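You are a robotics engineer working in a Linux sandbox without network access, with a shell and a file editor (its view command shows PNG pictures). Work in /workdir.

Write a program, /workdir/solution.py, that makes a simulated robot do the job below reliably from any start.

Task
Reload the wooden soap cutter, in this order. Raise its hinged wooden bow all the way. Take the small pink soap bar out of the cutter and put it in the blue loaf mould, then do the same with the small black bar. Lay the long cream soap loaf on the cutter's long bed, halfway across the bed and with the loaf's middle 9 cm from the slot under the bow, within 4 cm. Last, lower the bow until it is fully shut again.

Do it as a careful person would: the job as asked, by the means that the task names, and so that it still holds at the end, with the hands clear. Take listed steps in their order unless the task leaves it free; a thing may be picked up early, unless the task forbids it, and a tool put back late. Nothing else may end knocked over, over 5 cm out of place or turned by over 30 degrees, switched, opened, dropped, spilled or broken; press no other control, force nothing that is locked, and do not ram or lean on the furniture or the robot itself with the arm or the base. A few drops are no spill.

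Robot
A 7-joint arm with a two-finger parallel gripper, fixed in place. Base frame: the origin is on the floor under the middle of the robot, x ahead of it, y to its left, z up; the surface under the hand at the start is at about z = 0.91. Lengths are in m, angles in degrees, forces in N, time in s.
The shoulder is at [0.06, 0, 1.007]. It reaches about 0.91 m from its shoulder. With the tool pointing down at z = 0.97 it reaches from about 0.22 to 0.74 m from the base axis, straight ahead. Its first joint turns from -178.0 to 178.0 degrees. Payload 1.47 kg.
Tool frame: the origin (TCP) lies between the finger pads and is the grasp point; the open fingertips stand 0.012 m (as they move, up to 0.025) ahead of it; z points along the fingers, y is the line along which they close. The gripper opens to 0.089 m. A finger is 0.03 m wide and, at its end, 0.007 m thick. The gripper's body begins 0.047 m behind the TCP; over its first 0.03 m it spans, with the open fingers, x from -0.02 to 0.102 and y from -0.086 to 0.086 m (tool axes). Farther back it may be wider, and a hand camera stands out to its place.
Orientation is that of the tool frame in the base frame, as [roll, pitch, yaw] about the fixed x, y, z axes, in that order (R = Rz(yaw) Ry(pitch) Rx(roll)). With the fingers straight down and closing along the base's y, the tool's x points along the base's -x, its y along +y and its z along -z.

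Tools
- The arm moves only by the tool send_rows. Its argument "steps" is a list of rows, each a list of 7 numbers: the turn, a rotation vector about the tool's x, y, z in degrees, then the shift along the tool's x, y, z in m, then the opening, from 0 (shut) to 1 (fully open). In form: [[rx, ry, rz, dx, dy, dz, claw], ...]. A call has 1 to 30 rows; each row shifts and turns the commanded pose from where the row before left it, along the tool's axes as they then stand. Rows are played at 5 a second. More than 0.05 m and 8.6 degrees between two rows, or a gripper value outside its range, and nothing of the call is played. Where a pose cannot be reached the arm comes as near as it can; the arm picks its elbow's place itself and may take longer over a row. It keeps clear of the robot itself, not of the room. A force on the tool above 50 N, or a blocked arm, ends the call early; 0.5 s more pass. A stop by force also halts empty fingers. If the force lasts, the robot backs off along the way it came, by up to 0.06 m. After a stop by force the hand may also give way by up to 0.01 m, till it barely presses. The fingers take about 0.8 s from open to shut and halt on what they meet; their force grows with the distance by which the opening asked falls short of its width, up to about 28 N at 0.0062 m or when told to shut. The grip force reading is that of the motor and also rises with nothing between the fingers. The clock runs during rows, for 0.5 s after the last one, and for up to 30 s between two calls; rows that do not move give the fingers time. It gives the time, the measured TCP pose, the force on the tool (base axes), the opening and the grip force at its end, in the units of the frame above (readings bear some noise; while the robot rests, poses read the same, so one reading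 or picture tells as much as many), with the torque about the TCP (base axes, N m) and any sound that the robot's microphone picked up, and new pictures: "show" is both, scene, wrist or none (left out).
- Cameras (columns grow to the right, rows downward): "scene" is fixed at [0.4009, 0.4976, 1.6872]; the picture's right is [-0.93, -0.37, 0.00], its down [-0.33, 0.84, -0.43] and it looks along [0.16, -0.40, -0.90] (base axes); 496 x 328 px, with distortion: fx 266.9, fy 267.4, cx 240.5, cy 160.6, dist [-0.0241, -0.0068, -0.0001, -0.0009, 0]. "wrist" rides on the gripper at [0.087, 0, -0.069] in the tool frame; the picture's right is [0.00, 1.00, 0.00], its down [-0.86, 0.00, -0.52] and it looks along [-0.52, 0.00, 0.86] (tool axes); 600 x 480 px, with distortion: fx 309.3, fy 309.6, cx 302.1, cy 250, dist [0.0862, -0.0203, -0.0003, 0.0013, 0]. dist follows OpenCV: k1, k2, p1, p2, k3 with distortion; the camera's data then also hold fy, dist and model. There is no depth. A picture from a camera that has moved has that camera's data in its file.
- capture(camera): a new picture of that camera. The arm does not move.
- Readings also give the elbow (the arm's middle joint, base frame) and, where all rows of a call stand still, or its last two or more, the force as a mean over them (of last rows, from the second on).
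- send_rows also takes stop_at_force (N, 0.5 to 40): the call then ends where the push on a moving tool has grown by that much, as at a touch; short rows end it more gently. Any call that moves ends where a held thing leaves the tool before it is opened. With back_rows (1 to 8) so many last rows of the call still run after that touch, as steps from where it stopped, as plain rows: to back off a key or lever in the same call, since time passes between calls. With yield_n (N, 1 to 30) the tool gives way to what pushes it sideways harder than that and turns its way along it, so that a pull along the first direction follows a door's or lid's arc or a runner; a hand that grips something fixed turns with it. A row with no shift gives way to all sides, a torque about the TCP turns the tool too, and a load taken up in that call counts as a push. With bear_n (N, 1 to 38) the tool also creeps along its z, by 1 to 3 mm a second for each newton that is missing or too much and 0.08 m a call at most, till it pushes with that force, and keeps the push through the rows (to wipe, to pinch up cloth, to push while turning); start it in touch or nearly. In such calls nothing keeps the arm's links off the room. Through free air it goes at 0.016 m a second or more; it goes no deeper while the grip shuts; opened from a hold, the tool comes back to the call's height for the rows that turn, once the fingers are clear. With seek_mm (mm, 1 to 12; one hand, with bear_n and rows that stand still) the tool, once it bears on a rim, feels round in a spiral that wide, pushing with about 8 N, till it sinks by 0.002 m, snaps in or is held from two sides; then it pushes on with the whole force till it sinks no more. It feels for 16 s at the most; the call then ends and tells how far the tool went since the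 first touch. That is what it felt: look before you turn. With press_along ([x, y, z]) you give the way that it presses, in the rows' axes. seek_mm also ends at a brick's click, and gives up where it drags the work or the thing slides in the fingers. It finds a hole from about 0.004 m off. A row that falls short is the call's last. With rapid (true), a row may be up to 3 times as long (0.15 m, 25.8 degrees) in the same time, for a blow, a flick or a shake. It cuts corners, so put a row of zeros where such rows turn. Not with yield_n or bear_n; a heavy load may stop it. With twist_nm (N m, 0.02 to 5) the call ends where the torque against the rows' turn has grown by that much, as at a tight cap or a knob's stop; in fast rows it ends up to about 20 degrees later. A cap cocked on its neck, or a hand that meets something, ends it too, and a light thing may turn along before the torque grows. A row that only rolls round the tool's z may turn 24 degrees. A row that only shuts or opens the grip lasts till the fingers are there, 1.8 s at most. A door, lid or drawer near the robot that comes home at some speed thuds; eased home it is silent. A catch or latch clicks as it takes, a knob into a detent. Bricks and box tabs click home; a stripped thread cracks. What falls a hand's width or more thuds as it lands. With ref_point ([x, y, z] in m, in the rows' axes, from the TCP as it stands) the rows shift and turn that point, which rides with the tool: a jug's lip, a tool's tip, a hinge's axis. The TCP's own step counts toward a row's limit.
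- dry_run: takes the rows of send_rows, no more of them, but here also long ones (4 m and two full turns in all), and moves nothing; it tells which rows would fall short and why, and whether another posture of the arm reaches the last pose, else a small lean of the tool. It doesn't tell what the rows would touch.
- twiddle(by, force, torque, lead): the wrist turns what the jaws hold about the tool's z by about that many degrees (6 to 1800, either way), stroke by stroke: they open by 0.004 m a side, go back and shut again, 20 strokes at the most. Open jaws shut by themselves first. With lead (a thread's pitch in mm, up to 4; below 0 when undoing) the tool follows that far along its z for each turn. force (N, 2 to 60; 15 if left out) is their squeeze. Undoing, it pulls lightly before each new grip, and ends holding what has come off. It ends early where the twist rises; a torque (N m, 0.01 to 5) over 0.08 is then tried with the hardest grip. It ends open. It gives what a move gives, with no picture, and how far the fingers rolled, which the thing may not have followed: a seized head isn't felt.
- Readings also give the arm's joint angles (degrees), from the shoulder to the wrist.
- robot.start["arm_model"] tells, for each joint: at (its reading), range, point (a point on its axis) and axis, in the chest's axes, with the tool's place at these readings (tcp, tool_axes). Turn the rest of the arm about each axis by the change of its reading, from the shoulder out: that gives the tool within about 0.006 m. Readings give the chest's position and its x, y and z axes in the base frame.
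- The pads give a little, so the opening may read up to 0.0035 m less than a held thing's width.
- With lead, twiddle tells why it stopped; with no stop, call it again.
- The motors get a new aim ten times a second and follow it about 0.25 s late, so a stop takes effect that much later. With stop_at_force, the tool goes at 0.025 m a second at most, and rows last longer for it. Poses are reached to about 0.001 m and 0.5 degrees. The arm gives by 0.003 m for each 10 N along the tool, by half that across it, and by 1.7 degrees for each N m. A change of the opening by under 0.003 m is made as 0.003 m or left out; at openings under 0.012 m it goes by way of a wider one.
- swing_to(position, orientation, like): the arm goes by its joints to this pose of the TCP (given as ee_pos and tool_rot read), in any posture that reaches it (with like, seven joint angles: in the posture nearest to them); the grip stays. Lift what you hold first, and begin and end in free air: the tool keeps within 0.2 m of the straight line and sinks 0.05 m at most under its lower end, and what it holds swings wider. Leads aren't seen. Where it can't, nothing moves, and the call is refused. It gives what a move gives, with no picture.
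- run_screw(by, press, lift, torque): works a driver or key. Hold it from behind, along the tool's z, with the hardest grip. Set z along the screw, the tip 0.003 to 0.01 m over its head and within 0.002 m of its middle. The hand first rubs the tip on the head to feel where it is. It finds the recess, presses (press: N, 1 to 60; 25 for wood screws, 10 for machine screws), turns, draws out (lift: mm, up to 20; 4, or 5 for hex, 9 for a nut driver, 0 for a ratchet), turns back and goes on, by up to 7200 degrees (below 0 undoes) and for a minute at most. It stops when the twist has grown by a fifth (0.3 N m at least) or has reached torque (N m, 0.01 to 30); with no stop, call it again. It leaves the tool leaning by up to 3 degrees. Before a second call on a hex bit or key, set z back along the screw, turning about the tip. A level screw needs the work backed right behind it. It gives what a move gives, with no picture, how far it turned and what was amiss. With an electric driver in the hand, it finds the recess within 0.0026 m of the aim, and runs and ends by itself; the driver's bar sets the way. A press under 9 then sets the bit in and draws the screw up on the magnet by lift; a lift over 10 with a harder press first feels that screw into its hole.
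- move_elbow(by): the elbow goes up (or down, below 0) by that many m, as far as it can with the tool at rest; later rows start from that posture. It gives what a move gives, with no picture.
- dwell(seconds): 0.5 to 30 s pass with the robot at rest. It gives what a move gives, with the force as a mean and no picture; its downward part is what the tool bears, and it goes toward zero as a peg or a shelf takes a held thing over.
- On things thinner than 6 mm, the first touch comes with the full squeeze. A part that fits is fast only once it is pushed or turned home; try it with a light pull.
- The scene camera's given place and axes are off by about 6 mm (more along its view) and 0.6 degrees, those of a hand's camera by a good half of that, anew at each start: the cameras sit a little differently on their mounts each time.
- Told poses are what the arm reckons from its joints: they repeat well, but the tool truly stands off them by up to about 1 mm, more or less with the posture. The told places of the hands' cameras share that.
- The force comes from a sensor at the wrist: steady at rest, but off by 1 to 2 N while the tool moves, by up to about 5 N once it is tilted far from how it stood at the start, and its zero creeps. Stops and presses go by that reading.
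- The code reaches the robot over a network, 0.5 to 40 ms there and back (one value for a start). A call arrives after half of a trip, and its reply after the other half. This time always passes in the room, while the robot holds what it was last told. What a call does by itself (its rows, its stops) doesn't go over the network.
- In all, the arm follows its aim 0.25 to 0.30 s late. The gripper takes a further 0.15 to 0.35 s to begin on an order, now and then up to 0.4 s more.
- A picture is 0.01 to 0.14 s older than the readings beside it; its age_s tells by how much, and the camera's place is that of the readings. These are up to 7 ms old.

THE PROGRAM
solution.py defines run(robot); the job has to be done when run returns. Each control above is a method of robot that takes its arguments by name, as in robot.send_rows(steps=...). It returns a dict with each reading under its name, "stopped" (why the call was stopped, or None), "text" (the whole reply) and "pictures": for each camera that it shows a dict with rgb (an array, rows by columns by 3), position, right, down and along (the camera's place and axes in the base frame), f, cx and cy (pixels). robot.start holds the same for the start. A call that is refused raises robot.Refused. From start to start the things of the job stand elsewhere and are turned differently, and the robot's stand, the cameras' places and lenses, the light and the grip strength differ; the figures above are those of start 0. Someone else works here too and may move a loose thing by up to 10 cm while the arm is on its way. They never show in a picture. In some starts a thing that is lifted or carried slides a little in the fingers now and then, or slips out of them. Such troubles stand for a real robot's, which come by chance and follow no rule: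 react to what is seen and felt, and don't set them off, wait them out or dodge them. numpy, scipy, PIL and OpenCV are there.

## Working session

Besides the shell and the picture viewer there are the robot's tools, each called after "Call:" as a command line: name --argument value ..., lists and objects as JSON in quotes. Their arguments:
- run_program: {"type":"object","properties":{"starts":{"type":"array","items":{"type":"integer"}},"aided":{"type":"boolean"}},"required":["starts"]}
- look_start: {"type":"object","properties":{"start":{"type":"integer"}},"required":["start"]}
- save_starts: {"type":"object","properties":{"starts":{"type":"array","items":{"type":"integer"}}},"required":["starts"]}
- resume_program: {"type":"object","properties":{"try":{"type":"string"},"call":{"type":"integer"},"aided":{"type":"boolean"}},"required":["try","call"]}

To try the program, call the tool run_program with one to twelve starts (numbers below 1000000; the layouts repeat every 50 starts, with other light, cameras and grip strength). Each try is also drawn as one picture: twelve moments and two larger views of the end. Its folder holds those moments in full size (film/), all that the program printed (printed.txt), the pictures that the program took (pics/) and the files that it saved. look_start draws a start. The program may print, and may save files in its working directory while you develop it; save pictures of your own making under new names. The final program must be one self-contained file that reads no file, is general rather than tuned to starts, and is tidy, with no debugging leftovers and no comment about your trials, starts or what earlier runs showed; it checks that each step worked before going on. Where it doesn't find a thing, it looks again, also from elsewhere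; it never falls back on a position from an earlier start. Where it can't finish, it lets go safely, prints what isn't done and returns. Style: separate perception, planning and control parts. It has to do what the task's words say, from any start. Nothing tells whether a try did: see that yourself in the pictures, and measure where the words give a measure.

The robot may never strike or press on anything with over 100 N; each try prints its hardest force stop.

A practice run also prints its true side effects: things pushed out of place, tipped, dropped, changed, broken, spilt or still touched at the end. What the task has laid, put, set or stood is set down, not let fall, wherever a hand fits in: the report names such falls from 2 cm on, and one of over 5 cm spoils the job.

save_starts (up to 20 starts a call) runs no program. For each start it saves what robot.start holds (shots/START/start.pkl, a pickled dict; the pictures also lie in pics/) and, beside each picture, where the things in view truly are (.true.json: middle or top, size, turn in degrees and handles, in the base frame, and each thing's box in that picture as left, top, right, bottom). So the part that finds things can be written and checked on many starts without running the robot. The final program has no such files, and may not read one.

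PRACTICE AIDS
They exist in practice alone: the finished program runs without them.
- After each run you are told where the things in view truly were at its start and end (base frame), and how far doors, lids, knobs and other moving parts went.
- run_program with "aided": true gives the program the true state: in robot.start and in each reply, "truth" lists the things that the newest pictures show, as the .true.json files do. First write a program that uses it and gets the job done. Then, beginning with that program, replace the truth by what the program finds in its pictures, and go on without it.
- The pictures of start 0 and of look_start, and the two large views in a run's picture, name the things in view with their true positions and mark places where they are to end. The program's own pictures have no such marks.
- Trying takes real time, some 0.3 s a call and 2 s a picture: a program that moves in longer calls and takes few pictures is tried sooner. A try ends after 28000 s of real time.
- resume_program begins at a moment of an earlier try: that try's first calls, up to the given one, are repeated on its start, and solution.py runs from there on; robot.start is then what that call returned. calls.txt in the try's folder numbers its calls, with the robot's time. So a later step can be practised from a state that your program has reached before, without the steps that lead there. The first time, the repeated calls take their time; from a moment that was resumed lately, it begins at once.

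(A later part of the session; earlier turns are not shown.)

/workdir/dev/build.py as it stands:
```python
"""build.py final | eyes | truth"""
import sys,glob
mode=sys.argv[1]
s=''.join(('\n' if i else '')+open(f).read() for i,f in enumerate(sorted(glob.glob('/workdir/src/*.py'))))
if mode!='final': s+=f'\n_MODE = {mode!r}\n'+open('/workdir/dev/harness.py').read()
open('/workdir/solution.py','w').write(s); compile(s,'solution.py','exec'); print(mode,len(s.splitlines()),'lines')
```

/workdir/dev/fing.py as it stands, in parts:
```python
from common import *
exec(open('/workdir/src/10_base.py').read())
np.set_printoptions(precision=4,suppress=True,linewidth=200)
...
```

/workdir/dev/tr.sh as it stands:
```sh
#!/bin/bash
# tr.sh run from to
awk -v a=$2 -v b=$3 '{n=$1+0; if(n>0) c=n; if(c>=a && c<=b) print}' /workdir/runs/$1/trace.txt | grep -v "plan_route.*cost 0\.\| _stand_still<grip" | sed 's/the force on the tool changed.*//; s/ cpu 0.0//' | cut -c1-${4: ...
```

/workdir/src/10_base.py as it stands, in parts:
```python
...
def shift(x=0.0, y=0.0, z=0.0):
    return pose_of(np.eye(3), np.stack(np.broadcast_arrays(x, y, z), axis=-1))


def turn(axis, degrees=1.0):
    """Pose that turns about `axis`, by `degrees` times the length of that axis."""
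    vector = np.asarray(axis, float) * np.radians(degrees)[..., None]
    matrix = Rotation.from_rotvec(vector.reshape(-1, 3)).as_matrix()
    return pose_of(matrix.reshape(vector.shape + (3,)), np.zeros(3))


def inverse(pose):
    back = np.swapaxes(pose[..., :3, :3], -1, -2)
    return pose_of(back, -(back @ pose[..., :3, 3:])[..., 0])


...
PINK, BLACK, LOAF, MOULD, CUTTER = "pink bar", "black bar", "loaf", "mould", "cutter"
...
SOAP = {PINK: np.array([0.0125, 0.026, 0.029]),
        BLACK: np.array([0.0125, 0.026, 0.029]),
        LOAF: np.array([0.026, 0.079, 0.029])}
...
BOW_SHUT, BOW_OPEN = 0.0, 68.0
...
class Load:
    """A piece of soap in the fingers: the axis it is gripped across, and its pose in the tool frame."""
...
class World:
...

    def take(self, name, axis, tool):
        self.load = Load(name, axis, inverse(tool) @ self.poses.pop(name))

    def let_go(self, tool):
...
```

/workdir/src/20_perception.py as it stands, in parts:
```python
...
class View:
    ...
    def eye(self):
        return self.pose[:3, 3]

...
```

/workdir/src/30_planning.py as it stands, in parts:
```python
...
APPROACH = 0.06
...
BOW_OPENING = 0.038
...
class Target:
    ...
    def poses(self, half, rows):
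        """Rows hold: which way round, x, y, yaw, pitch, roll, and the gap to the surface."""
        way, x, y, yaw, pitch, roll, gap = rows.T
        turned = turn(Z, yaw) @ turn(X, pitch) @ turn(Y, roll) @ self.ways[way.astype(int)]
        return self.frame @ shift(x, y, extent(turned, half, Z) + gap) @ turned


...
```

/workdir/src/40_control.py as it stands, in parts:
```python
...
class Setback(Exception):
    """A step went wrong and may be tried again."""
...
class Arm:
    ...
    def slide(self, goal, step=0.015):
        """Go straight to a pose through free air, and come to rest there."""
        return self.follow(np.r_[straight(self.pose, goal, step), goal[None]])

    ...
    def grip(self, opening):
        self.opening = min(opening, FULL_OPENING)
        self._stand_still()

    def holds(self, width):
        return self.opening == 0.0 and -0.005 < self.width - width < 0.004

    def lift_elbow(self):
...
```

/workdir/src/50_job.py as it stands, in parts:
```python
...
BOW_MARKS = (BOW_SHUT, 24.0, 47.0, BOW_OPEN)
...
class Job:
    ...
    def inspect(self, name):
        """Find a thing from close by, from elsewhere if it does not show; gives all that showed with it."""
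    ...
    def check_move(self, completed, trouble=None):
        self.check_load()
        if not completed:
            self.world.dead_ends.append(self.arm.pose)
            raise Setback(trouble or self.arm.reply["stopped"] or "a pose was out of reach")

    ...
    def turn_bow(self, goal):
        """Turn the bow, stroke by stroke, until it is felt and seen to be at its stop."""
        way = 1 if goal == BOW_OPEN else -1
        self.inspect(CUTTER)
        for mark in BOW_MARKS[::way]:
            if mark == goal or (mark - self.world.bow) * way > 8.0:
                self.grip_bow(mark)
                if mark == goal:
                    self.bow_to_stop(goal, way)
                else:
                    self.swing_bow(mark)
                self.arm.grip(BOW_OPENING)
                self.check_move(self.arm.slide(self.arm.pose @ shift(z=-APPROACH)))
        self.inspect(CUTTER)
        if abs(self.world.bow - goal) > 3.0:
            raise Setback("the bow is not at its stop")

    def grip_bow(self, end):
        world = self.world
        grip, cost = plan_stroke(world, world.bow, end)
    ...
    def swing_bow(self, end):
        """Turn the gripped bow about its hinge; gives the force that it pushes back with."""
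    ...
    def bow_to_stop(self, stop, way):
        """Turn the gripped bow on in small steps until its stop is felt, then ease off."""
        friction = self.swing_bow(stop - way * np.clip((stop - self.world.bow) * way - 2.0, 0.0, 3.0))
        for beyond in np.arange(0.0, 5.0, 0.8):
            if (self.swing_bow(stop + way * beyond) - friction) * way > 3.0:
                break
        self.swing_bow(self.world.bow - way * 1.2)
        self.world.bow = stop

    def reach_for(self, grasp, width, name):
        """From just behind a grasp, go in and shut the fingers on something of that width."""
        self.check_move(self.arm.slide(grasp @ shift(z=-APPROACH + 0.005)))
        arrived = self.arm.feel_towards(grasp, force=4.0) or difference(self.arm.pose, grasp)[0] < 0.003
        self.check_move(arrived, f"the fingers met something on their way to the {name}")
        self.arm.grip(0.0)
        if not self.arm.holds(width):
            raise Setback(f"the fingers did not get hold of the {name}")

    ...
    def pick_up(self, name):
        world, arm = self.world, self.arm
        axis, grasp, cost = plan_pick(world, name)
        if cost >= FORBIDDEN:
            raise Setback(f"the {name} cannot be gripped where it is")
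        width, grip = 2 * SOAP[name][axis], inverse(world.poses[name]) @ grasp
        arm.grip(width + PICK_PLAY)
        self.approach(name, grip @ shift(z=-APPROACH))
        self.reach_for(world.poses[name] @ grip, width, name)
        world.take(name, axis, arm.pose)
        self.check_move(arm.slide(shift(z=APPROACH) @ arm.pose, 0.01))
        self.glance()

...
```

```bash
cd /workdir && dev/tr.sh 012_start29 0 75 240
```

```text
    1 see scene in survey want None: cutter[9 6 -0 1d] loaf[8 -1 -0 1d] mould[9 2 -0 -0d] bow -0.3/-0.0 cpu 1.9
    2 see wrist in survey want None: cutter[-4 -2 0 1d] pink bar[1 -1 0 0d] bow -0.3/-0.0 cpu 1.2
    plan_route: rows 24 cost 7.6 cpu 0.5
  3 t10.6 travel<inspect<persist n24 p[0.4065, 0.3583, 1.2298] F[0.0, 0.1, 0.0] w0.0888 q[69, -6, -25, 86, 5, 81, -24] e[0.09, 0.01, 1.3] 
    4 see wrist in inspect want cutter: black bar[-1 1 -0 0d] cutter[-1 2 0 0d] mould[-2 3 0 -0d] pink bar[-1 1 0 -0d] bow 0.2/-0.0 cpu 2.7
  5 t17.6 travel<inspect<persist n14 p[0.1776, 0.6228, 1.1056] F[-0.1, 0.2, -0.2] w0.0888 q[91, 16, -12, 82, -1, 63, 12] e[0.07, 0.13, 1.28] 
    6 see wrist in inspect want mould: loaf[-1 -0 -0 0d] mould[-1 1 0 -0d] bow 0.2/-0.0 cpu 0.6
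  7 t21.4 travel<inspect<persist n9 p[0.0151, 0.5195, 1.0956] F[0.0, 0.1, -0.3] w0.0888 q[101, -6, -2, 108, -12, 60, 36] e[0.06, 0.02, 1.3] 
    8 see wrist in inspect want loaf: loaf[-2 1 0 -0d] bow 0.2/-0.0 cpu 1.2
  9 t27.4 travel<inspect<turn_bow n17 p[0.4095, 0.3651, 1.2289] F[-0.3, -0.2, -0.2] w0.0888 q[80, -6, -34, 85, 4, 80, -22] e[0.09, 0.01, 1.3] 
    10 see wrist in inspect want cutter: black bar[-1 0 0 0d] cutter[-2 2 0 0d] mould[-1 1 0 -0d] pink bar[-1 1 1 1d] bow 0.1/-0.0 cpu 1.3
    plan_stroke: cost 0.0 cpu 0.2
  11 t31.3 grip<grip_bow<turn_bow n1 p[0.4094, 0.3652, 1.2289] F[-0.2, 0.2, -0.1] w0.0375 q[80, -6, -34, 85, 4, 80, -22] e[0.09, 0.01, 1.3] mean force: [-0.2, 0.14, -0.04]
  12 t33.3 travel<approach<grip_bow n7 p[0.4231, 0.2943, 1.1143] F[-0.4, 0.3, -0.2] w0.0375 q[69, -32, -27, 135, -15, 37, 2] e[0.04, -0.12, 1.28] 
    13 see wrist in approach want cutter: black bar[-0 1 0 0d] cutter[-1 2 0 0d] pink bar[-1 1 1 1d] bow 0.1/-0.0 cpu 1.0
  14 t36.0 slide<reach_for<grip_bow n2 p[0.4272, 0.295, 1.11] F[-0.5, 0.5, -0.2] w0.0375 q[69, -32, -28, 135, -15, 35, 2] e[0.04, -0.11, 1.28] 
  15 t39.7 feel_towards<reach_for<grip_bow n14 p[0.4486, 0.3211, 1.0668] F[-0.5, 0.5, -0.5] w0.0375 q[72, -22, -32, 136, -11, 27, 0] e[0.06, -0.08, 1.29] 
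  16 t41.1 grip<reach_for<grip_bow n1 p[0.4488, 0.3209, 1.0671] F[0.3, -0.3, 0.0] w0.0179 q[71, -22, -31, 136, -12, 27, 0] e[0.06, -0.08, 1.3] mean force: [-0.11, 0.05, -0.2]
  17 t45.3 swing_bow<turn_bow<persist n18 p[0.4904, 0.3631, 1.1136] F[-3.2, -0.9, -1.5] w0.0179 q[73, 8, -38, 88, 10, 72, -12] e[0.12, 0.07, 1.29] mean force: [-3.26, -1.14, -1.3]
  18 t46.6 grip<turn_bow<persist n1 p[0.492, 0.3628, 1.1149] F[0.0, 0.0, -0.1] w0.0375 q[73, 8, -38, 89, 10, 71, -12] e[0.11, 0.07, 1.29] mean force: [-1.07, -0.36, -0.56]
  19 t48.4 slide<turn_bow<persist n6 p[0.4833, 0.3505, 1.173] F[-0.5, 0.0, 0.0] w0.0375 q[72, 7, -37, 80, 9, 81, -12] e[0.11, 0.06, 1.29] 
    plan_stroke: cost 0.2 cpu 0.2
  20 t49.4 grip<grip_bow<turn_bow n1 p[0.4833, 0.3507, 1.1729] F[-0.3, 0.0, 0.0] w0.0375 q[72, 7, -37, 80, 9, 81, -12] e[0.11, 0.06, 1.29] mean force: [-0.19, 0.0, -0.01]
  21 t52.0 travel<approach<grip_bow n7 p[0.4635, 0.3313, 1.1606] F[0.1, 0.4, -0.3] w0.0375 q[76, -24, -33, 123, -12, 36, 1] e[0.07, -0.08, 1.29] 
    22 see wrist in approach want cutter: black bar[-1 0 0 1d] cutter[-1 2 0 0d] pink bar[-1 1 1 1d] bow 25.0/24.0 cpu 0.8
  23 t54.6 slide<reach_for<grip_bow n2 p[0.4673, 0.3375, 1.1593] F[-0.6, 0.2, -0.1] w0.0375 q[77, -22, -34, 121, -10, 37, 0] e[0.07, -0.07, 1.29] 
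  24 t58.3 feel_towards<reach_for<grip_bow n14 p[0.4918, 0.3638, 1.1162] F[-0.3, 0.3, -0.1] w0.0375 q[80, -13, -39, 121, -3, 30, -5] e[0.09, -0.03, 1.3] 
  25 t59.7 grip<reach_for<grip_bow n1 p[0.4915, 0.3641, 1.1166] F[-1.4, 0.2, 0.1] w0.0179 q[80, -13, -38, 121, -4, 30, -5] e[0.09, -0.03, 1.3] mean force: [-0.79, 0.37, 0.02]
  26 t63.6 swing_bow<turn_bow<persist n17 p[0.5393, 0.4123, 1.1337] F[-2.7, -0.6, -1.4] w0.0179 q[71, 24, -45, 70, 24, 76, -17] e[0.15, 0.13, 1.26] mean force: [-3.11, -0.42, -1.19]
  27 t64.8 grip<turn_bow<persist n1 p[0.5403, 0.4125, 1.134] F[0.0, 0.2, 0.1] w0.0375 q[71, 24, -45, 71, 24, 75, -18] e[0.14, 0.13, 1.26] mean force: [-1.13, 0.02, -0.54]
  28 t66.4 slide<turn_bow<persist n5 p[0.5291, 0.3971, 1.1915] F[-0.2, 0.0, 0.0] w0.0375 q[68, 23, -44, 61, 24, 85, -16] e[0.15, 0.12, 1.26] 
    plan_stroke: cost 2.4 cpu 0.2
  29 t67.4 grip<grip_bow<turn_bow n1 p[0.5291, 0.3971, 1.1914] F[-0.1, 0.2, 0.0] w0.0375 q[68, 23, -44, 61, 24, 85, -16] e[0.15, 0.12, 1.26] mean force: [-0.17, 0.1, 0.03]
  30 t70.3 travel<approach<grip_bow n8 p[0.5048, 0.3733, 1.189] F[-0.5, 0.5, -0.1] w0.0375 q[84, -15, -41, 115, -6, 29, -1] e[0.09, -0.04, 1.3] 
    31 see wrist in approach want cutter: cutter[-1 2 0 0d] bow 47.0/46.2 cpu 0.8
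  32 t72.8 slide<reach_for<grip_bow n2 p[0.5072, 0.3757, 1.1863] F[-0.9, 0.4, 0.1] w0.0375 q[84, -14, -42, 115, -6, 28, -2] e[0.09, -0.04, 1.3] 
  33 t76.5 feel_towards<reach_for<grip_bow n14 p[0.5343, 0.4075, 1.1499] F[-0.6, 0.5, -0.2] w0.0375 q[89, -3, -48, 112, 11, 22, -13] e[0.1, 0.02, 1.3] 
  34 t77.8 grip<reach_for<grip_bow n1 p[0.5347, 0.4071, 1.15] F[0.7, -0.5, -0.1] w0.0179 q[89, -3, -48, 111, 11, 23, -14] e[0.1, 0.02, 1.3] mean force: [-0.18, 0.19, -0.16]
  35 t81.4 swing_bow<bow_to_stop<turn_bow n15 p[0.5786, 0.4511, 1.1457] F[0.9, -2.4, 0.1] w0.0179 q[71, 26, -45, 71, 30, 62, -19] e[0.15, 0.14, 1.25] mean force: [0.79, -2.65, 0.19]
  36 t83.0 swing_bow<bow_to_stop<turn_bow n5 p[0.5834, 0.4591, 1.1442] F[-3.0, -4.6, 1.2] w0.0179 q[66, 32, -43, 62, 32, 68, -18] e[0.17, 0.16, 1.24] mean force: [-2.88, -4.39, 1.21]
  37 t84.2 swing_bow<bow_to_stop<turn_bow n3 p[0.5818, 0.4572, 1.1449] F[0.5, 1.4, 0.8] w0.0179 q[68, 30, -44, 66, 31, 66, -18] e[0.16, 0.15, 1.24] mean force: [1.25, 0.55, 0.97]
  38 t85.3 grip<turn_bow<persist n1 p[0.5818, 0.4562, 1.1449] F[-0.6, 0.3, -0.2] w0.0375 q[68, 29, -44, 66, 31, 65, -18] e[0.16, 0.15, 1.24] mean force: [-0.34, 0.68, 0.17]
  39 t86.9 slide<turn_bow<persist n5 p[0.5634, 0.4344, 1.1969] F[-0.6, 0.0, -0.1] w0.0375 q[70, 26, -48, 63, 30, 72, -17] e[0.15, 0.14, 1.26] 
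  40 t89.2 travel<inspect<turn_bow n8 p[0.4193, 0.3843, 1.2568] F[-0.6, 0.0, -0.1] w0.0375 q[94, -10, -41, 87, -8, 71, 8] e[0.09, -0.01, 1.3] 
    41 see wrist in inspect want cutter: black bar[-2 1 1 0d] cutter[-2 2 0 1d] mould[-1 1 0 -0d] pink bar[-1 2 1 1d] bow 64.8/65.2 cpu 0.9
Trying again: the bow is not at its stop.
  42 t92.2 grip<get_clear<persist n1 p[0.4198, 0.3842, 1.2564] F[-0.2, 0.1, -0.2] w0.0524 q[94, -10, -41, 88, -8, 71, 8] e[0.09, -0.01, 1.3] mean force: [-0.36, 0.2, -0.12]
  43 t93.8 slide<get_clear<persist n5 p[0.4195, 0.3846, 1.2862] F[-0.5, 0.0, -0.2] w0.0524 q[93, -6, -42, 79, -5, 76, 5] e[0.1, 0.01, 1.3] 
  44 t95.1 travel<inspect<turn_bow n3 p[0.4161, 0.3862, 1.2576] F[-0.5, 0.2, 0.1] w0.0529 q[98, -11, -43, 88, -11, 71, 9] e[0.1, -0.01, 1.3] 
    45 see wrist in inspect want cutter: black bar[-2 1 1 0d] cutter[-2 2 0 0d] loaf[-2 1 0 -0d] mould[-1 1 0 -0d] pink bar[-1 2 1 1d] bow 64.9/65.2 cpu 1.2
    plan_stroke: cost 2.0 cpu 0.2
  46 t98.5 grip<grip_bow<turn_bow n1 p[0.4157, 0.3867, 1.2571] F[-0.6, 0.1, 0.2] w0.0375 q[98, -11, -43, 88, -11, 71, 9] e[0.1, -0.01, 1.3] mean force: [-0.52, 0.15, 0.15]
  47 t100.4 travel<approach<grip_bow n7 p[0.5572, 0.4295, 1.2001] F[-0.7, -0.1, -0.1] w0.0375 q[78, 20, -52, 73, 28, 64, -19] e[0.13, 0.12, 1.27] 
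    48 see wrist in approach want cutter: cutter[-1 2 0 1d] bow 64.9/65.2 cpu 0.6
  49 t102.8 slide<reach_for<grip_bow n2 p[0.5596, 0.4305, 1.1949] F[-0.3, 0.2, -0.1] w0.0375 q[78, 20, -52, 74, 29, 63, -20] e[0.13, 0.12, 1.27] 
  50 t106.5 feel_towards<reach_for<grip_bow n14 p[0.5781, 0.4546, 1.1488] F[-0.4, 0.0, -0.2] w0.0375 q[75, 26, -48, 74, 33, 58, -21] e[0.14, 0.14, 1.26] 
  51 t107.8 grip<reach_for<grip_bow n1 p[0.5786, 0.4541, 1.1488] F[1.0, -0.9, -0.2] w0.0179 q[75, 26, -49, 74, 33, 58, -21] e[0.14, 0.14, 1.26] mean force: [0.19, -0.36, -0.14]
  52 t109.2 swing_bow<bow_to_stop<turn_bow n4 p[0.5822, 0.4589, 1.1476] F[0.4, -1.8, 2.1] w0.0179 q[72, 29, -48, 69, 34, 62, -21] e[0.15, 0.15, 1.25] mean force: [-0.22, -2.1, 1.54]
  53 t110.4 swing_bow<bow_to_stop<turn_bow n3 p[0.5848, 0.462, 1.1467] F[-1.3, -0.1, 2.6] w0.0179 q[69, 31, -47, 65, 34, 65, -20] e[0.16, 0.16, 1.24] mean force: [-1.14, -0.68, 1.88]
  54 t111.6 swing_bow<bow_to_stop<turn_bow n3 p[0.5853, 0.4629, 1.1463] F[-3.7, -2.3, 2.2] w0.0179 q[68, 32, -46, 63, 34, 67, -20] e[0.16, 0.16, 1.24] mean force: [-4.75, -3.0, 2.2]
  55 t112.8 swing_bow<bow_to_stop<turn_bow n3 p[0.5844, 0.4619, 1.1467] F[0.4, 1.7, 1.9] w0.0179 q[70, 30, -47, 66, 34, 64, -20] e[0.16, 0.15, 1.24] mean force: [0.35, 1.42, 1.92]
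  56 t113.9 grip<turn_bow<persist n1 p[0.5836, 0.4605, 1.1467] F[-0.4, 0.1, -0.2] w0.0375 q[70, 30, -47, 67, 34, 64, -20] e[0.16, 0.15, 1.24] mean force: [-0.11, 0.63, 0.44]
  57 t115.5 slide<turn_bow<persist n5 p[0.5648, 0.4378, 1.1982] F[-0.4, 0.2, -0.1] w0.0375 q[71, 25, -48, 65, 30, 70, -18] e[0.15, 0.13, 1.26] 
  58 t117.8 travel<inspect<turn_bow n8 p[0.4185, 0.3835, 1.2558] F[-0.8, 0.4, -0.4] w0.0375 q[98, -12, -44, 89, -10, 70, 8] e[0.1, -0.02, 1.3] 
  59 t118.6 inspect<turn_bow<persist n0 p[0.4189, 0.3835, 1.2561] F[-0.4, 0.0, -0.2] w0.0375 q[98, -12, -44, 89, -10, 70, 8] e[0.1, -0.02, 1.3] out of reach, approached as far as the arm can: row 1
    60 see wrist in inspect want cutter: black bar[-1 1 0 1d] cutter[-1 2 0 0d] mould[-1 1 0 -0d] pink bar[-1 2 1 1d] bow 66.9/67.0 cpu 0.8
  61 t123.9 travel<inspect<move_soap n15 p[0.161, 0.6269, 1.0942] F[-0.3, 0.0, 0.0] w0.0375 q[113, 16, -33, 87, -7, 57, 37] e[0.04, 0.13, 1.28] 
    62 see wrist in inspect want mould: mould[-1 1 1 -0d] bow 66.9/67.0 cpu 0.4
  63 t128.5 travel<inspect<move_soap n14 p[0.408, 0.3614, 1.1362] F[-0.4, 0.0, -0.2] w0.0375 q[97, -22, -43, 114, -20, 57, 12] e[0.1, -0.07, 1.29] 
  64 t129.5 inspect<move_soap<persist n0 p[0.4068, 0.3625, 1.1365] F[-0.3, 0.0, -0.2] w0.0375 q[88, -19, -36, 114, -15, 56, 8] e[0.09, -0.06, 1.3] out of reach, approached as far as the arm can: row 1
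    65 see wrist in inspect want pink bar: black bar[-1 1 0 0d] cutter[-1 2 0 0d] pink bar[-1 1 1 0d] bow 66.9/67.0 cpu 1.1
    plan_pick: axis 1 cost 2.2 tilt 34 cpu 3.2
  66 t136.0 grip<pick_up<move_soap n1 p[0.4073, 0.3621, 1.1364] F[-0.5, -0.1, 0.0] w0.0664 q[88, -19, -36, 114, -15, 56, 8] e[0.09, -0.06, 1.3] mean force: [-0.52, 0.0, -0.13]
  67 t137.6 travel<approach<pick_up n5 p[0.4117, 0.3699, 1.0665] F[-0.8, 0.3, -0.4] w0.0664 q[83, -20, -34, 131, -22, 32, 16] e[0.08, -0.07, 1.3] 
    68 see wrist in approach want pink bar: black bar[-1 1 0 1d] cutter[-1 1 0 0d] pink bar[-1 1 1 0d] bow 66.9/67.0 cpu 1.0
  69 t140.4 slide<reach_for<pick_up n2 p[0.4142, 0.371, 1.0621] F[-0.6, 0.2, -0.3] w0.0664 q[83, -20, -34, 132, -22, 32, 16] e[0.08, -0.06, 1.3] 
  70 t144.0 feel_towards<reach_for<pick_up n14 p[0.4345, 0.3936, 1.0181] F[-0.5, 0.5, -0.1] w0.0664 q[86, -10, -39, 131, -15, 23, 11] e[0.09, -0.01, 1.3] 
  71 t145.9 grip<reach_for<pick_up n1 p[0.4344, 0.3936, 1.0181] F[-0.6, 0.4, -0.1] w0.0521 q[86, -10, -39, 131, -15, 23, 11] e[0.09, -0.01, 1.3] mean force: [-0.53, 0.38, -0.06]
  72 t148.1 slide<pick_up<move_soap n8 p[0.4344, 0.3932, 1.0779] F[-0.6, 0.2, -0.8] w0.0521 q[87, -14, -38, 124, -17, 34, 12] e[0.09, -0.03, 1.3] 
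    73 see wrist in pick_up want None: black bar[0 -1 0 1d] cutter[0 1 0 0d] held err [0. 0. 1.] bow 66.9/67.0 cpu 0.2
    plan_set_down: row [ 0.      0.      0.0359  1.5813  1.6075 -0.7751  0.    ] cost 2.0 tilt 35 z 0.9777 open 0.0560 parked False cpu 0.3
  74 t153.3 travel<set_down<move_soap n15 p[0.1846, 0.7046, 1.0603] F[-0.5, -0.1, -0.9] w0.0521 q[101, 43, -23, 52, -17, 73, 71] e[0.04, 0.24, 1.19] 
    75 see wrist in set_down want mould: mould[-0 1 1 -0d] held err [-1.  1.  0.] bow 66.9/67.0 cpu 0.3
    plan_set_down: row [ 0.     -0.0005  0.0377  1.9093  1.7251 -2.2865  0.    ] cost 1.7 tilt 35 z 0.9819 open 0.0560 parked False cpu 0.2
```

View /workdir/runs/012_start29/film.png

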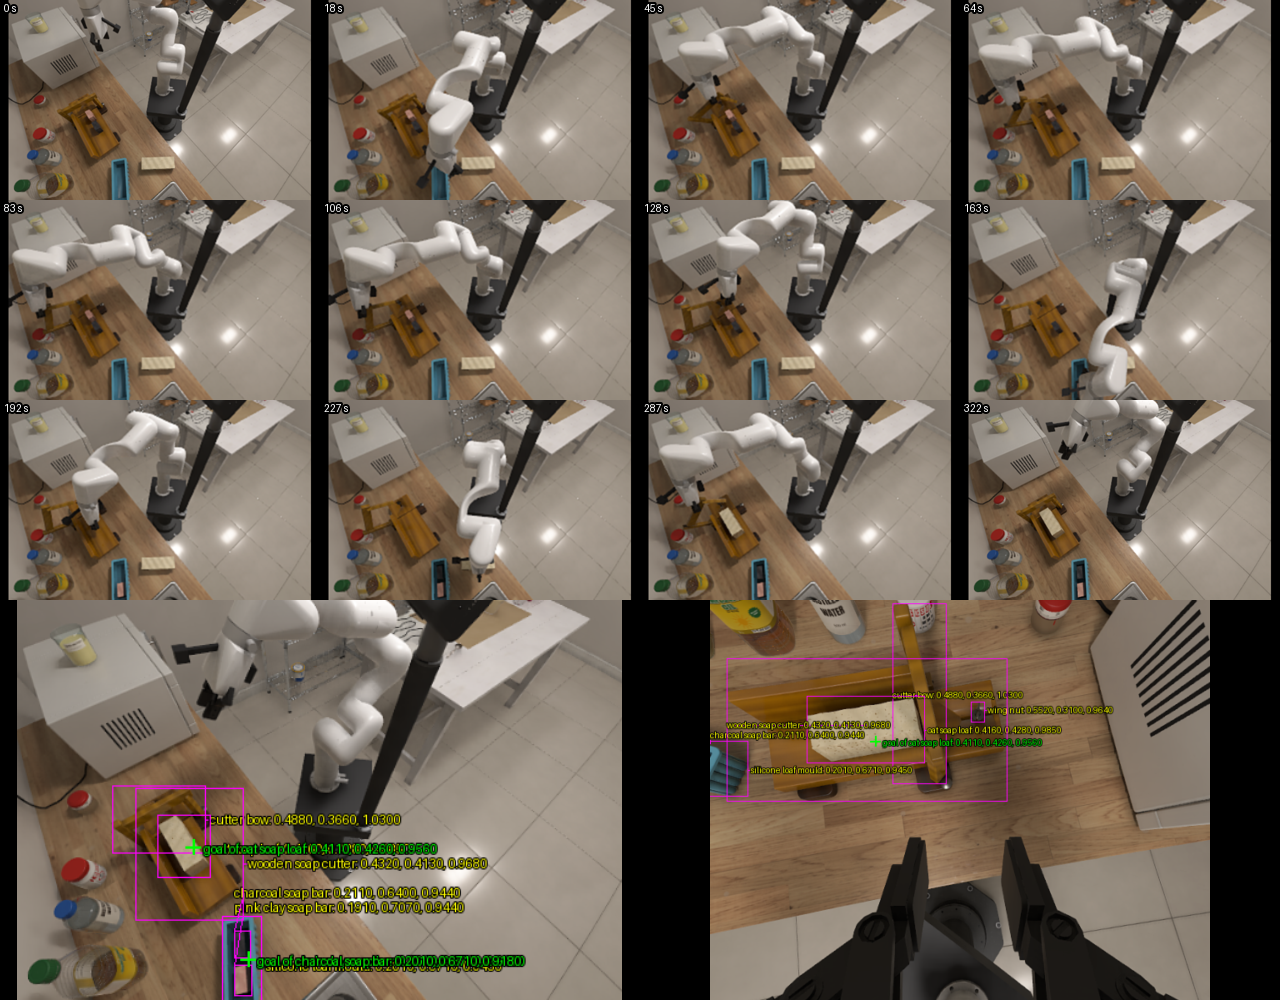

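```bash
cd /workdir && for r in 012_start1 012_start24 012_start21 012_start29; do echo == $r; grep -E "bow_to_stop|want cutter.*bow|swing_bow<turn" runs/$r/trace.txt | sed 's/q\[.*\] mean/mean/; s/black bar\[[^]]*\]//; s/pink bar\[[^]]*\]//; s/mould\[[^]]*\]//; s/loaf\[[^]]*\]//' | cut -c1-170; done
```

```text
== 012_start1
    5 see wrist in inspect want cutter:  cutter[1 2 -0 0d]  bow 0.2/-0.0 cpu 1.1
    12 see wrist in inspect want cutter:  cutter[1 2 -0 0d]  bow 0.3/-0.0 cpu 1.2
    15 see wrist in approach want cutter:  cutter[-0 1 -0 0d]  bow 0.3/-0.0 cpu 1.9
  19 t50.1 swing_bow<turn_bow<persist n18 p[0.5666, -0.0113, 1.1134] F[-2.9, 0.9, 0.1] w0.018 mean force: [-2.75, 1.01, 0.22]
    24 see wrist in approach want cutter:  cutter[-0 0 -0 0d]  bow 24.0/23.1 cpu 0.8
  28 t67.6 swing_bow<turn_bow<persist n18 p[0.636, -0.0111, 1.1346] F[-1.9, 1.6, 1.0] w0.018 mean force: [-2.08, 1.36, 0.85]
    33 see wrist in approach want cutter: cutter[-0 0 -0 0d] bow 47.0/45.7 cpu 0.7
  37 t85.5 swing_bow<bow_to_stop<turn_bow n15 p[0.6908, -0.0116, 1.1472] F[-1.0, -3.0, 0.2] w0.018 mean force: [-0.99, -3.0, 0.2]
  38 t87.1 swing_bow<bow_to_stop<turn_bow n5 p[0.7015, -0.0117, 1.1448] F[-1.0, -2.5, 1.1] w0.018 mean force: [-1.01, -2.68, 0.96]
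  39 t88.2 swing_bow<bow_to_stop<turn_bow n3 p[0.7042, -0.0114, 1.1439] F[-0.5, -2.6, 0.5] w0.018 mean force: [-0.62, -2.72, 0.31]
  40 t89.4 swing_bow<bow_to_stop<turn_bow n3 p[0.7071, -0.0117, 1.1432] F[-1.6, -2.5, 0.2] w0.018 mean force: [-1.25, -2.54, 0.24]
  41 t90.5 swing_bow<bow_to_stop<turn_bow n3 p[0.7084, -0.0111, 1.1432] F[-4.4, -2.0, 1.3] w0.018 mean force: [-4.42, -2.16, 1.33]
  42 t91.7 swing_bow<bow_to_stop<turn_bow n3 p[0.7061, -0.0111, 1.1439] F[2.1, -2.7, 0.8] w0.018 mean force: [2.05, -2.43, 0.9]
    46 see wrist in inspect want cutter:  cutter[0 1 -0 1d]  bow 67.2/67.4 cpu 1.0
    88 see wrist in inspect want cutter: cutter[0 2 -0 1d] bow 67.4/67.4 cpu 0.9
    100 see wrist in set_down want cutter: cutter[1 3 -0 0d] held err [-0.  1. -1.] bow 67.4/67.4 cpu 0.4
    106 see wrist in inspect want cutter: cutter[1 2 0 1d]  bow 67.2/67.4 cpu 0.8
    108 see wrist in inspect want cutter: cutter[0 2 0 1d]  bow 67.3/67.4 cpu 0.7
    111 see wrist in approach want cutter: cutter[-0 1 -0 1d] bow 67.3/67.4 cpu 0.4
  115 t249.6 swing_bow<turn_bow<persist n16 p[0.6314, -0.0123, 1.149] F[0.7, -2.2, 1.8] w0.018 mean force: [0.95, -2.18, 1.34]
    120 see wrist in approach want cutter: cutter[-0 1 0 0d] bow 47.0/46.9 cpu 0.8
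  124 t267.5 swing_bow<turn_bow<persist n18 p[0.569, -0.0118, 1.1153] F[2.8, -3.0, -0.2] w0.018 mean force: [2.59, -2.91, -0.16]
    129 see wrist in approach want cutter: cutter[0 2 0 1d]  bow 24.0/24.3 cpu 0.7
  133 t285.3 swing_bow<bow_to_stop<turn_bow n17 p[0.5177, -0.0122, 1.0732] F[2.2, 1.7, 0.0] w0.018 mean force: [2.51, 1.29, -0.02]
  134 t286.9 swing_bow<bow_to_stop<turn_bow n5 p[0.5112, -0.0122, 1.0662] F[1.4, 1.3, 0.1] w0.018 mean force: [1.6, 1.21, 0.03]
  135 t288.0 swing_bow<bow_to_stop<turn_bow n3 p[0.51, -0.0121, 1.0643] F[2.3, 0.8, 0.0] w0.018 mean force: [2.09, 0.96, 0.0]
  136 t289.2 swing_bow<bow_to_stop<turn_bow n3 p[0.5097, -0.0121, 1.0642] F[6.7, -0.3, 2.0] w0.018 mean force: [7.23, 0.52, 1.94]
  137 t290.3 swing_bow<bow_to_stop<turn_bow n3 p[0.5099, -0.0122, 1.0645] F[-0.1, 1.1, -0.2] w0.018 mean force: [0.5, 1.06, 0.01]
    142 see wrist in inspect want cutter: cutter[1 2 0 1d]  bow 0.8/0.1 cpu 0.7
== 012_start24
    4 see wrist in inspect want cutter:  cutter[-1 -1 -1 0d]  bow 0.3/-0.0 cpu 2.8
    10 see wrist in inspect want cutter:  cutter[-0 -1 -1 0d]  bow 0.5/-0.0 cpu 1.4
    13 see wrist in approach want cutter:  cutter[-2 -1 -1 -0d]  bow 0.5/-0.0 cpu 0.9
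  17 t47.2 swing_bow<turn_bow<persist n18 p[0.655, -0.0628, 1.1129] F[-2.7, 1.8, 1.0] w0.0179 mean force: [-2.74, 1.85, 1.03]
    22 see wrist in approach want cutter:  cutter[-1 -1 -1 -0d]  bow 23.3/23.0 cpu 0.7
  26 t65.8 swing_bow<turn_bow<persist n18 p[0.7239, -0.0627, 1.134] F[-1.4, 2.3, 0.0] w0.0179 mean force: [-1.78, 1.93, 0.11]
    31 see wrist in approach want cutter: cutter[-1 -1 -1 -0d] bow 47.0/46.3 cpu 0.8
  35 t83.5 swing_bow<bow_to_stop<turn_bow n15 p[0.774, -0.0635, 1.1565] F[1.0, -1.7, 3.2] w0.0179 mean force: [0.38, -1.61, 3.2]
  36 t85.0 swing_bow<bow_to_stop<turn_bow n5 p[0.7846, -0.0636, 1.1544] F[-0.3, -1.8, 3.2] w0.0179 mean force: [-0.19, -1.9, 3.17]
  37 t86.2 swing_bow<bow_to_stop<turn_bow n3 p[0.787, -0.0634, 1.1536] F[0.0, -1.6, 3.3] w0.0179 mean force: [-0.1, -1.68, 3.43]
  38 t87.4 swing_bow<bow_to_stop<turn_bow n3 p[0.7889, -0.0632, 1.1533] F[-5.0, -1.4, 3.7] w0.0179 mean force: [-4.82, -1.51, 3.63]
  39 t88.5 swing_bow<bow_to_stop<turn_bow n3 p[0.7868, -0.0634, 1.1536] F[0.9, -2.0, 2.6] w0.0179 mean force: [1.26, -1.96, 2.61]
    43 see wrist in inspect want cutter:  cutter[-1 -1 -1 0d]   bow 68.0/67.8 cpu 0.8
    86 see wrist in inspect want cutter: cutter[-1 -1 -2 0d]  bow 68.2/67.8 cpu 0.8
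    98 see wrist in set_down want cutter: cutter[1 -2 -2 0d] held err [ 0.  0. -2.] bow 68.2/67.8 cpu 0.5
    104 see wrist in inspect want cutter: cutter[-1 -1 -2 0d]  bow 67.9/67.9 cpu 0.8
    106 see wrist in inspect want cutter: cutter[-1 -1 -2 0d]  bow 67.9/67.9 cpu 0.7
    109 see wrist in approach want cutter: cutter[-1 -1 -2 0d] bow 67.9/67.9 cpu 0.4
  113 t252.5 swing_bow<turn_bow<persist n16 p[0.7087, -0.0641, 1.1567] F[1.2, 2.3, 0.1] w0.0179 mean force: [1.39, 2.4, 0.06]
    118 see wrist in approach want cutter: cutter[-0 -1 -2 0d]  bow 47.0/46.8 cpu 0.6
  122 t270.2 swing_bow<turn_bow<persist n18 p[0.656, -0.0633, 1.1147] F[1.5, 1.5, 1.0] w0.0179 mean force: [1.8, 1.27, 0.64]
    127 see wrist in approach want cutter: cutter[-1 -1 -2 -0d]  bow 24.0/23.8 cpu 0.8
  131 t288.2 swing_bow<bow_to_stop<turn_bow n17 p[0.6048, -0.0626, 1.0723] F[3.5, -1.8, 0.1] w0.0179 mean force: [3.06, -1.87, 0.17]
  132 t289.8 swing_bow<bow_to_stop<turn_bow n5 p[0.5986, -0.0628, 1.0651] F[3.9, -1.7, 0.1] w0.0179 mean force: [3.83, -1.73, 0.12]
  133 t291.0 swing_bow<bow_to_stop<turn_bow n3 p[0.5975, -0.0625, 1.0639] F[4.4, -0.9, 0.7] w0.0179 mean force: [3.86, -1.51, 0.27]
  134 t292.1 swing_bow<bow_to_stop<turn_bow n3 p[0.5968, -0.0625, 1.0634] F[7.4, -1.0, 0.8] w0.0179 mean force: [6.98, -1.03, 1.58]
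  135 t293.3 swing_bow<bow_to_stop<turn_bow n3 p[0.5977, -0.0626, 1.0647] F[1.4, -0.2, 0.7] w0.0179 mean force: [1.15, -0.6, 0.27]
    139 see wrist in inspect want cutter: cutter[-1 -0 -2 -0d]  bow 0.6/0.2 cpu 0.6
== 012_start21
    4 see wrist in inspect want cutter:  cutter[-0 -0 -0 0d]   bow 0.6/-0.0 cpu 1.2
    11 see wrist in inspect want cutter:  cutter[-0 -1 -1 0d]   bow 0.8/-0.0 cpu 1.8
    14 see wrist in approach want cutter:  cutter[-1 -0 -1 -0d]  bow 0.8/-0.0 cpu 0.9
  18 t47.1 swing_bow<turn_bow<persist n18 p[0.5946, -0.0136, 1.1113] F[-3.0, 0.2, 0.1] w0.0182 mean force: [-3.51, 0.29, 0.26]
    23 see wrist in approach want cutter:  cutter[-0 -0 -1 -0d]  bow 23.6/22.9 cpu 0.9
  27 t65.9 swing_bow<turn_bow<persist n18 p[0.6651, -0.0135, 1.1345] F[-1.5, -0.1, 0.7] w0.0182 mean force: [-2.09, -0.4, 1.06]
    32 see wrist in approach want cutter: cutter[-1 -0 -1 0d] bow 47.0/46.3 cpu 0.6
  36 t84.0 swing_bow<bow_to_stop<turn_bow n15 p[0.7134, -0.0141, 1.1562] F[1.1, -1.8, 2.6] w0.0182 mean force: [0.04, -1.65, 2.58]
  37 t85.5 swing_bow<bow_to_stop<turn_bow n5 p[0.7245, -0.014, 1.1541] F[-0.5, -0.9, 2.6] w0.0182 mean force: [-0.54, -1.11, 2.84]
  38 t86.8 swing_bow<bow_to_stop<turn_bow n3 p[0.7267, -0.0142, 1.1537] F[-2.4, 0.0, 2.4] w0.0182 mean force: [-2.41, -0.44, 2.5]
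  39 t88.0 swing_bow<bow_to_stop<turn_bow n3 p[0.7288, -0.0139, 1.1534] F[-5.0, -0.6, 3.1] w0.0182 mean force: [-4.92, -0.75, 3.0]
  40 t89.3 swing_bow<bow_to_stop<turn_bow n3 p[0.7261, -0.0141, 1.1538] F[1.5, -0.4, 2.8] w0.0182 mean force: [1.72, -0.04, 2.22]
    44 see wrist in inspect want cutter: cutter[-0 1 -1 0d]   bow 68.1/67.9 cpu 1.6
    86 see wrist in inspect want cutter: cutter[-0 0 -1 0d]  bow 68.2/68.0 cpu 0.9
    95 see wrist in inspect want cutter: cutter[-0 0 -1 0d]   bow 68.1/68.0 cpu 1.1
    107 see wrist in set_down want cutter: cutter[2 -3 -1 0d] held err [ 0.  0. -2.] bow 68.1/68.0 cpu 0.3
    113 see wrist in inspect want cutter: cutter[-0 -0 -1 0d]  bow 68.2/68.0 cpu 0.7
    115 see wrist in inspect want cutter: cutter[-0 -1 -1 0d]  bow 68.2/68.0 cpu 0.8
    118 see wrist in approach want cutter: cutter[-0 0 -1 0d] bow 68.2/68.0 cpu 0.5
  122 t275.3 swing_bow<turn_bow<persist n17 p[0.6472, -0.0143, 1.1565] F[1.4, 2.7, -0.1] w0.0182 mean force: [1.31, 2.55, -0.16]
    127 see wrist in approach want cutter: cutter[2 -1 -1 -0d]  bow 40.8/46.4 cpu 0.8
    131 see wrist in inspect want cutter: cutter[0 0 -1 0d]   bow 47.1/46.4 cpu 0.7
    134 see wrist in approach want cutter: cutter[-0 -0 -1 0d]  bow 47.1/46.4 cpu 0.7
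  138 t307.2 swing_bow<turn_bow<persist n18 p[0.5953, -0.0132, 1.114] F[1.9, -2.1, 0.4] w0.0182 mean force: [1.96, -2.04, 0.26]
    143 see wrist in approach want cutter: cutter[0 0 -1 0d]  bow 24.0/23.6 cpu 0.6
  147 t325.0 swing_bow<bow_to_stop<turn_bow n17 p[0.545, -0.0131, 1.0724] F[1.3, -2.6, 0.7] w0.0182 mean force: [1.02, -2.43, 0.75]
  148 t326.6 swing_bow<bow_to_stop<turn_bow n5 p[0.539, -0.0131, 1.0657] F[2.0, -2.1, 1.7] w0.0182 mean force: [1.79, -1.97, 1.69]
  149 t327.8 swing_bow<bow_to_stop<turn_bow n3 p[0.5387, -0.0131, 1.0654] F[6.0, -1.8, 4.2] w0.0182 mean force: [6.01, -1.91, 4.14]
  150 t329.0 swing_bow<bow_to_stop<turn_bow n3 p[0.5389, -0.013, 1.0657] F[0.3, -3.1, 0.6] w0.0182 mean force: [0.95, -2.76, 0.61]
    154 see wrist in inspect want cutter: cutter[0 0 -1 0d]  bow 0.8/0.0 cpu 0.7
== 012_start29
    4 see wrist in inspect want cutter:  cutter[-1 2 0 0d]   bow 0.2/-0.0 cpu 2.7
    10 see wrist in inspect want cutter:  cutter[-2 2 0 0d]   bow 0.1/-0.0 cpu 1.3
    13 see wrist in approach want cutter:  cutter[-1 2 0 0d]  bow 0.1/-0.0 cpu 1.0
  17 t45.3 swing_bow<turn_bow<persist n18 p[0.4904, 0.3631, 1.1136] F[-3.2, -0.9, -1.5] w0.0179 mean force: [-3.26, -1.14, -1.3]
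    22 see wrist in approach want cutter:  cutter[-1 2 0 0d]  bow 25.0/24.0 cpu 0.8
  26 t63.6 swing_bow<turn_bow<persist n17 p[0.5393, 0.4123, 1.1337] F[-2.7, -0.6, -1.4] w0.0179 mean force: [-3.11, -0.42, -1.19]
    31 see wrist in approach want cutter: cutter[-1 2 0 0d] bow 47.0/46.2 cpu 0.8
  35 t81.4 swing_bow<bow_to_stop<turn_bow n15 p[0.5786, 0.4511, 1.1457] F[0.9, -2.4, 0.1] w0.0179 mean force: [0.79, -2.65, 0.19]
  36 t83.0 swing_bow<bow_to_stop<turn_bow n5 p[0.5834, 0.4591, 1.1442] F[-3.0, -4.6, 1.2] w0.0179 mean force: [-2.88, -4.39, 1.21]
  37 t84.2 swing_bow<bow_to_stop<turn_bow n3 p[0.5818, 0.4572, 1.1449] F[0.5, 1.4, 0.8] w0.0179 mean force: [1.25, 0.55, 0.97]
    41 see wrist in inspect want cutter:  cutter[-2 2 0 1d]   bow 64.8/65.2 cpu 0.9
    45 see wrist in inspect want cutter:  cutter[-2 2 0 0d]    bow 64.9/65.2 cpu 1.2
    48 see wrist in approach want cutter: cutter[-1 2 0 1d] bow 64.9/65.2 cpu 0.6
  52 t109.2 swing_bow<bow_to_stop<turn_bow n4 p[0.5822, 0.4589, 1.1476] F[0.4, -1.8, 2.1] w0.0179 mean force: [-0.22, -2.1, 1.54]
  53 t110.4 swing_bow<bow_to_stop<turn_bow n3 p[0.5848, 0.462, 1.1467] F[-1.3, -0.1, 2.6] w0.0179 mean force: [-1.14, -0.68, 1.88]
  54 t111.6 swing_bow<bow_to_stop<turn_bow n3 p[0.5853, 0.4629, 1.1463] F[-3.7, -2.3, 2.2] w0.0179 mean force: [-4.75, -3.0, 2.2]
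  55 t112.8 swing_bow<bow_to_stop<turn_bow n3 p[0.5844, 0.4619, 1.1467] F[0.4, 1.7, 1.9] w0.0179 mean force: [0.35, 1.42, 1.92]
    60 see wrist in inspect want cutter:  cutter[-1 2 0 0d]   bow 66.9/67.0 cpu 0.8
    103 see wrist in inspect want cutter: cutter[-1 2 0 0d]   bow 66.9/67.0 cpu 0.8
    115 see wrist in set_down want cutter: cutter[1 0 0 0d] held err [-0.  1.  0.] bow 66.9/67.0 cpu 0.3
    121 see wrist in inspect want cutter: cutter[-1 1 0 0d]  bow 67.1/67.1 cpu 0.8
    123 see wrist in inspect want cutter: cutter[-1 1 0 0d]  bow 67.1/67.1 cpu 0.8
    126 see wrist in approach want cutter: cutter[-1 1 0 0d] bow 67.1/67.1 cpu 0.7
  130 t274.3 swing_bow<turn_bow<persist n16 p[0.535, 0.4108, 1.1489] F[-0.1, 1.1, 1.9] w0.0179 mean force: [0.28, 1.45, 1.64]
    135 see wrist in approach want cutter: cutter[-1 1 0 0d]  bow 47.0/46.6 cpu 0.9
  139 t292.0 swing_bow<turn_bow<persist n18 p[0.4917, 0.3662, 1.1152] F[2.7, 0.8, 0.7] w0.0179 mean force: [2.63, 0.58, 0.7]
    144 see wrist in approach want cutter: cutter[-1 1 1 0d]  bow 24.0/23.6 cpu 0.7
  148 t309.6 swing_bow<bow_to_stop<turn_bow n17 p[0.4561, 0.3294, 1.0748] F[2.0, 0.3, -0.5] w0.0179 mean force: [1.84, 0.52, -0.3]
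  149 t311.2 swing_bow<bow_to_stop<turn_bow n5 p[0.4522, 0.3254, 1.0683] F[2.6, 1.4, -0.5] w0.0179 mean force: [2.72, 1.26, -0.42]
  150 t312.4 swing_bow<bow_to_stop<turn_bow n3 p[0.4519, 0.3251, 1.0679] F[5.1, 3.6, 1.1] w0.0179 mean force: [4.87, 3.44, 1.17]
  151 t313.6 swing_bow<bow_to_stop<turn_bow n3 p[0.4524, 0.3256, 1.0687] F[1.3, -1.4, -0.5] w0.0179 mean force: [1.22, -1.12, -0.56]
    155 see wrist in inspect want cutter: cutter[-1 2 0 0d]  bow 0.5/0.3 cpu 0.7
```

```bash
cd /workdir && cp -r src src_v1 && python3 - <<'E'
import re
def sub(f,a,b):
    s=open(f).read(); assert s.count(a)==1,(f,a,s.count(a)); open(f,'w').write(s.replace(a,b))
J='src/50_job.py'
sub(J,'''        way = 1 if goal == BOW_OPEN else -1
        self.inspect(CUTTER)
        for mark in BOW_MARKS[::way]:
            if mark == goal or (mark - self.world.bow) * way > 8.0:
                self.grip_bow(mark)
                if mark == goal:
                    self.bow_to_stop(goal, way)
                else:
                    self.swing_bow(mark)
                self.arm.grip(BOW_OPENING)
                self.check_move(self.arm.slide(self.arm.pose @ shift(z=-APPROACH)))
        self.inspect(CUTTER)
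        if abs(self.world.bow - goal) > 3.0:
            raise Setback("the bow is not at its stop")
''','''        way = 1 if goal == BOW_OPEN else -1
        self.inspect(CUTTER)
        for tolerance in (1.5, 3.5):
            for mark in BOW_MARKS[::way]:
                if mark == goal or (mark - self.world.bow) * way > 8.0:
                    self.grip_bow(mark)
                    if mark == goal:
                        self.bow_to_stop(goal, way)
                    else:
                        self.swing_bow(mark)
                    self.arm.grip(BOW_OPENING)
                    self.check_move(self.arm.slide(self.arm.pose @ shift(z=-APPROACH)))
            self.inspect(CUTTER)
            if (goal - self.world.bow) * way < tolerance:
                return
        raise Setback("the bow is not at its stop")
''')
sub(J,'''        """Turn the gripped bow on in small steps until its stop is felt, then ease off."""
        friction = self.swing_bow(stop - way * np.clip((stop - self.world.bow) * way - 2.0, 0.0, 3.0))
        for beyond in np.arange(0.0, 5.0, 0.8):
            if (self.swing_bow(stop + way * beyond) - friction) * way > 3.0:
                break
        self.swing_bow(self.world.bow - way * 1.2)
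        self.world.bow = stop
''','''        """Turn the gripped bow on in small steps until its stop is felt."""
        friction = way * self.swing_bow(stop - way * np.clip((stop - self.world.bow) * way - 2.0, 0.0, 3.0))
        for beyond in np.arange(-0.6, 5.0, 0.6):
            if way * self.swing_bow(stop + way * beyond) > max(friction + 3.0, 5.5):
                break
        self.world.bow = stop
''')
sub(J,'''        if not self.arm.holds(width):
            raise Setback(f"the fingers did not''','''        if not self.arm.holds(width, slack=0.008):
            raise Setback(f"the fingers did not''')
sub(J,'world.take(name, axis, arm.pose)','world.take(name, axis, arm.pose, arm.width)')
sub('src/40_control.py','''    def holds(self, width):
        return self.opening == 0.0 and -0.005 < self.width - width < 0.004
''','''    def holds(self, width, slack=0.0045):
        return self.opening == 0.0 and abs(self.width - width) < slack
''')
sub('src/10_base.py','''    def take(self, name, axis, tool):
        self.load = Load(name, axis, inverse(tool) @ self.poses.pop(name))
''','''    def take(self, name, axis, tool, width):
        """Note a grip across an axis; the width that is felt tells which way up the soap really is."""
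        felt = np.abs(2 * SOAP[name] - width - 0.001).argmin()
        pose = self.poses.pop(name) @ turn(np.cross(*np.eye(3)[[axis, felt]]), 90.0)
        self.load = Load(name, felt, inverse(tool) @ pose)
''')
E
python3 dev/build.py eyes
```

```text
eyes 1605 lines
```

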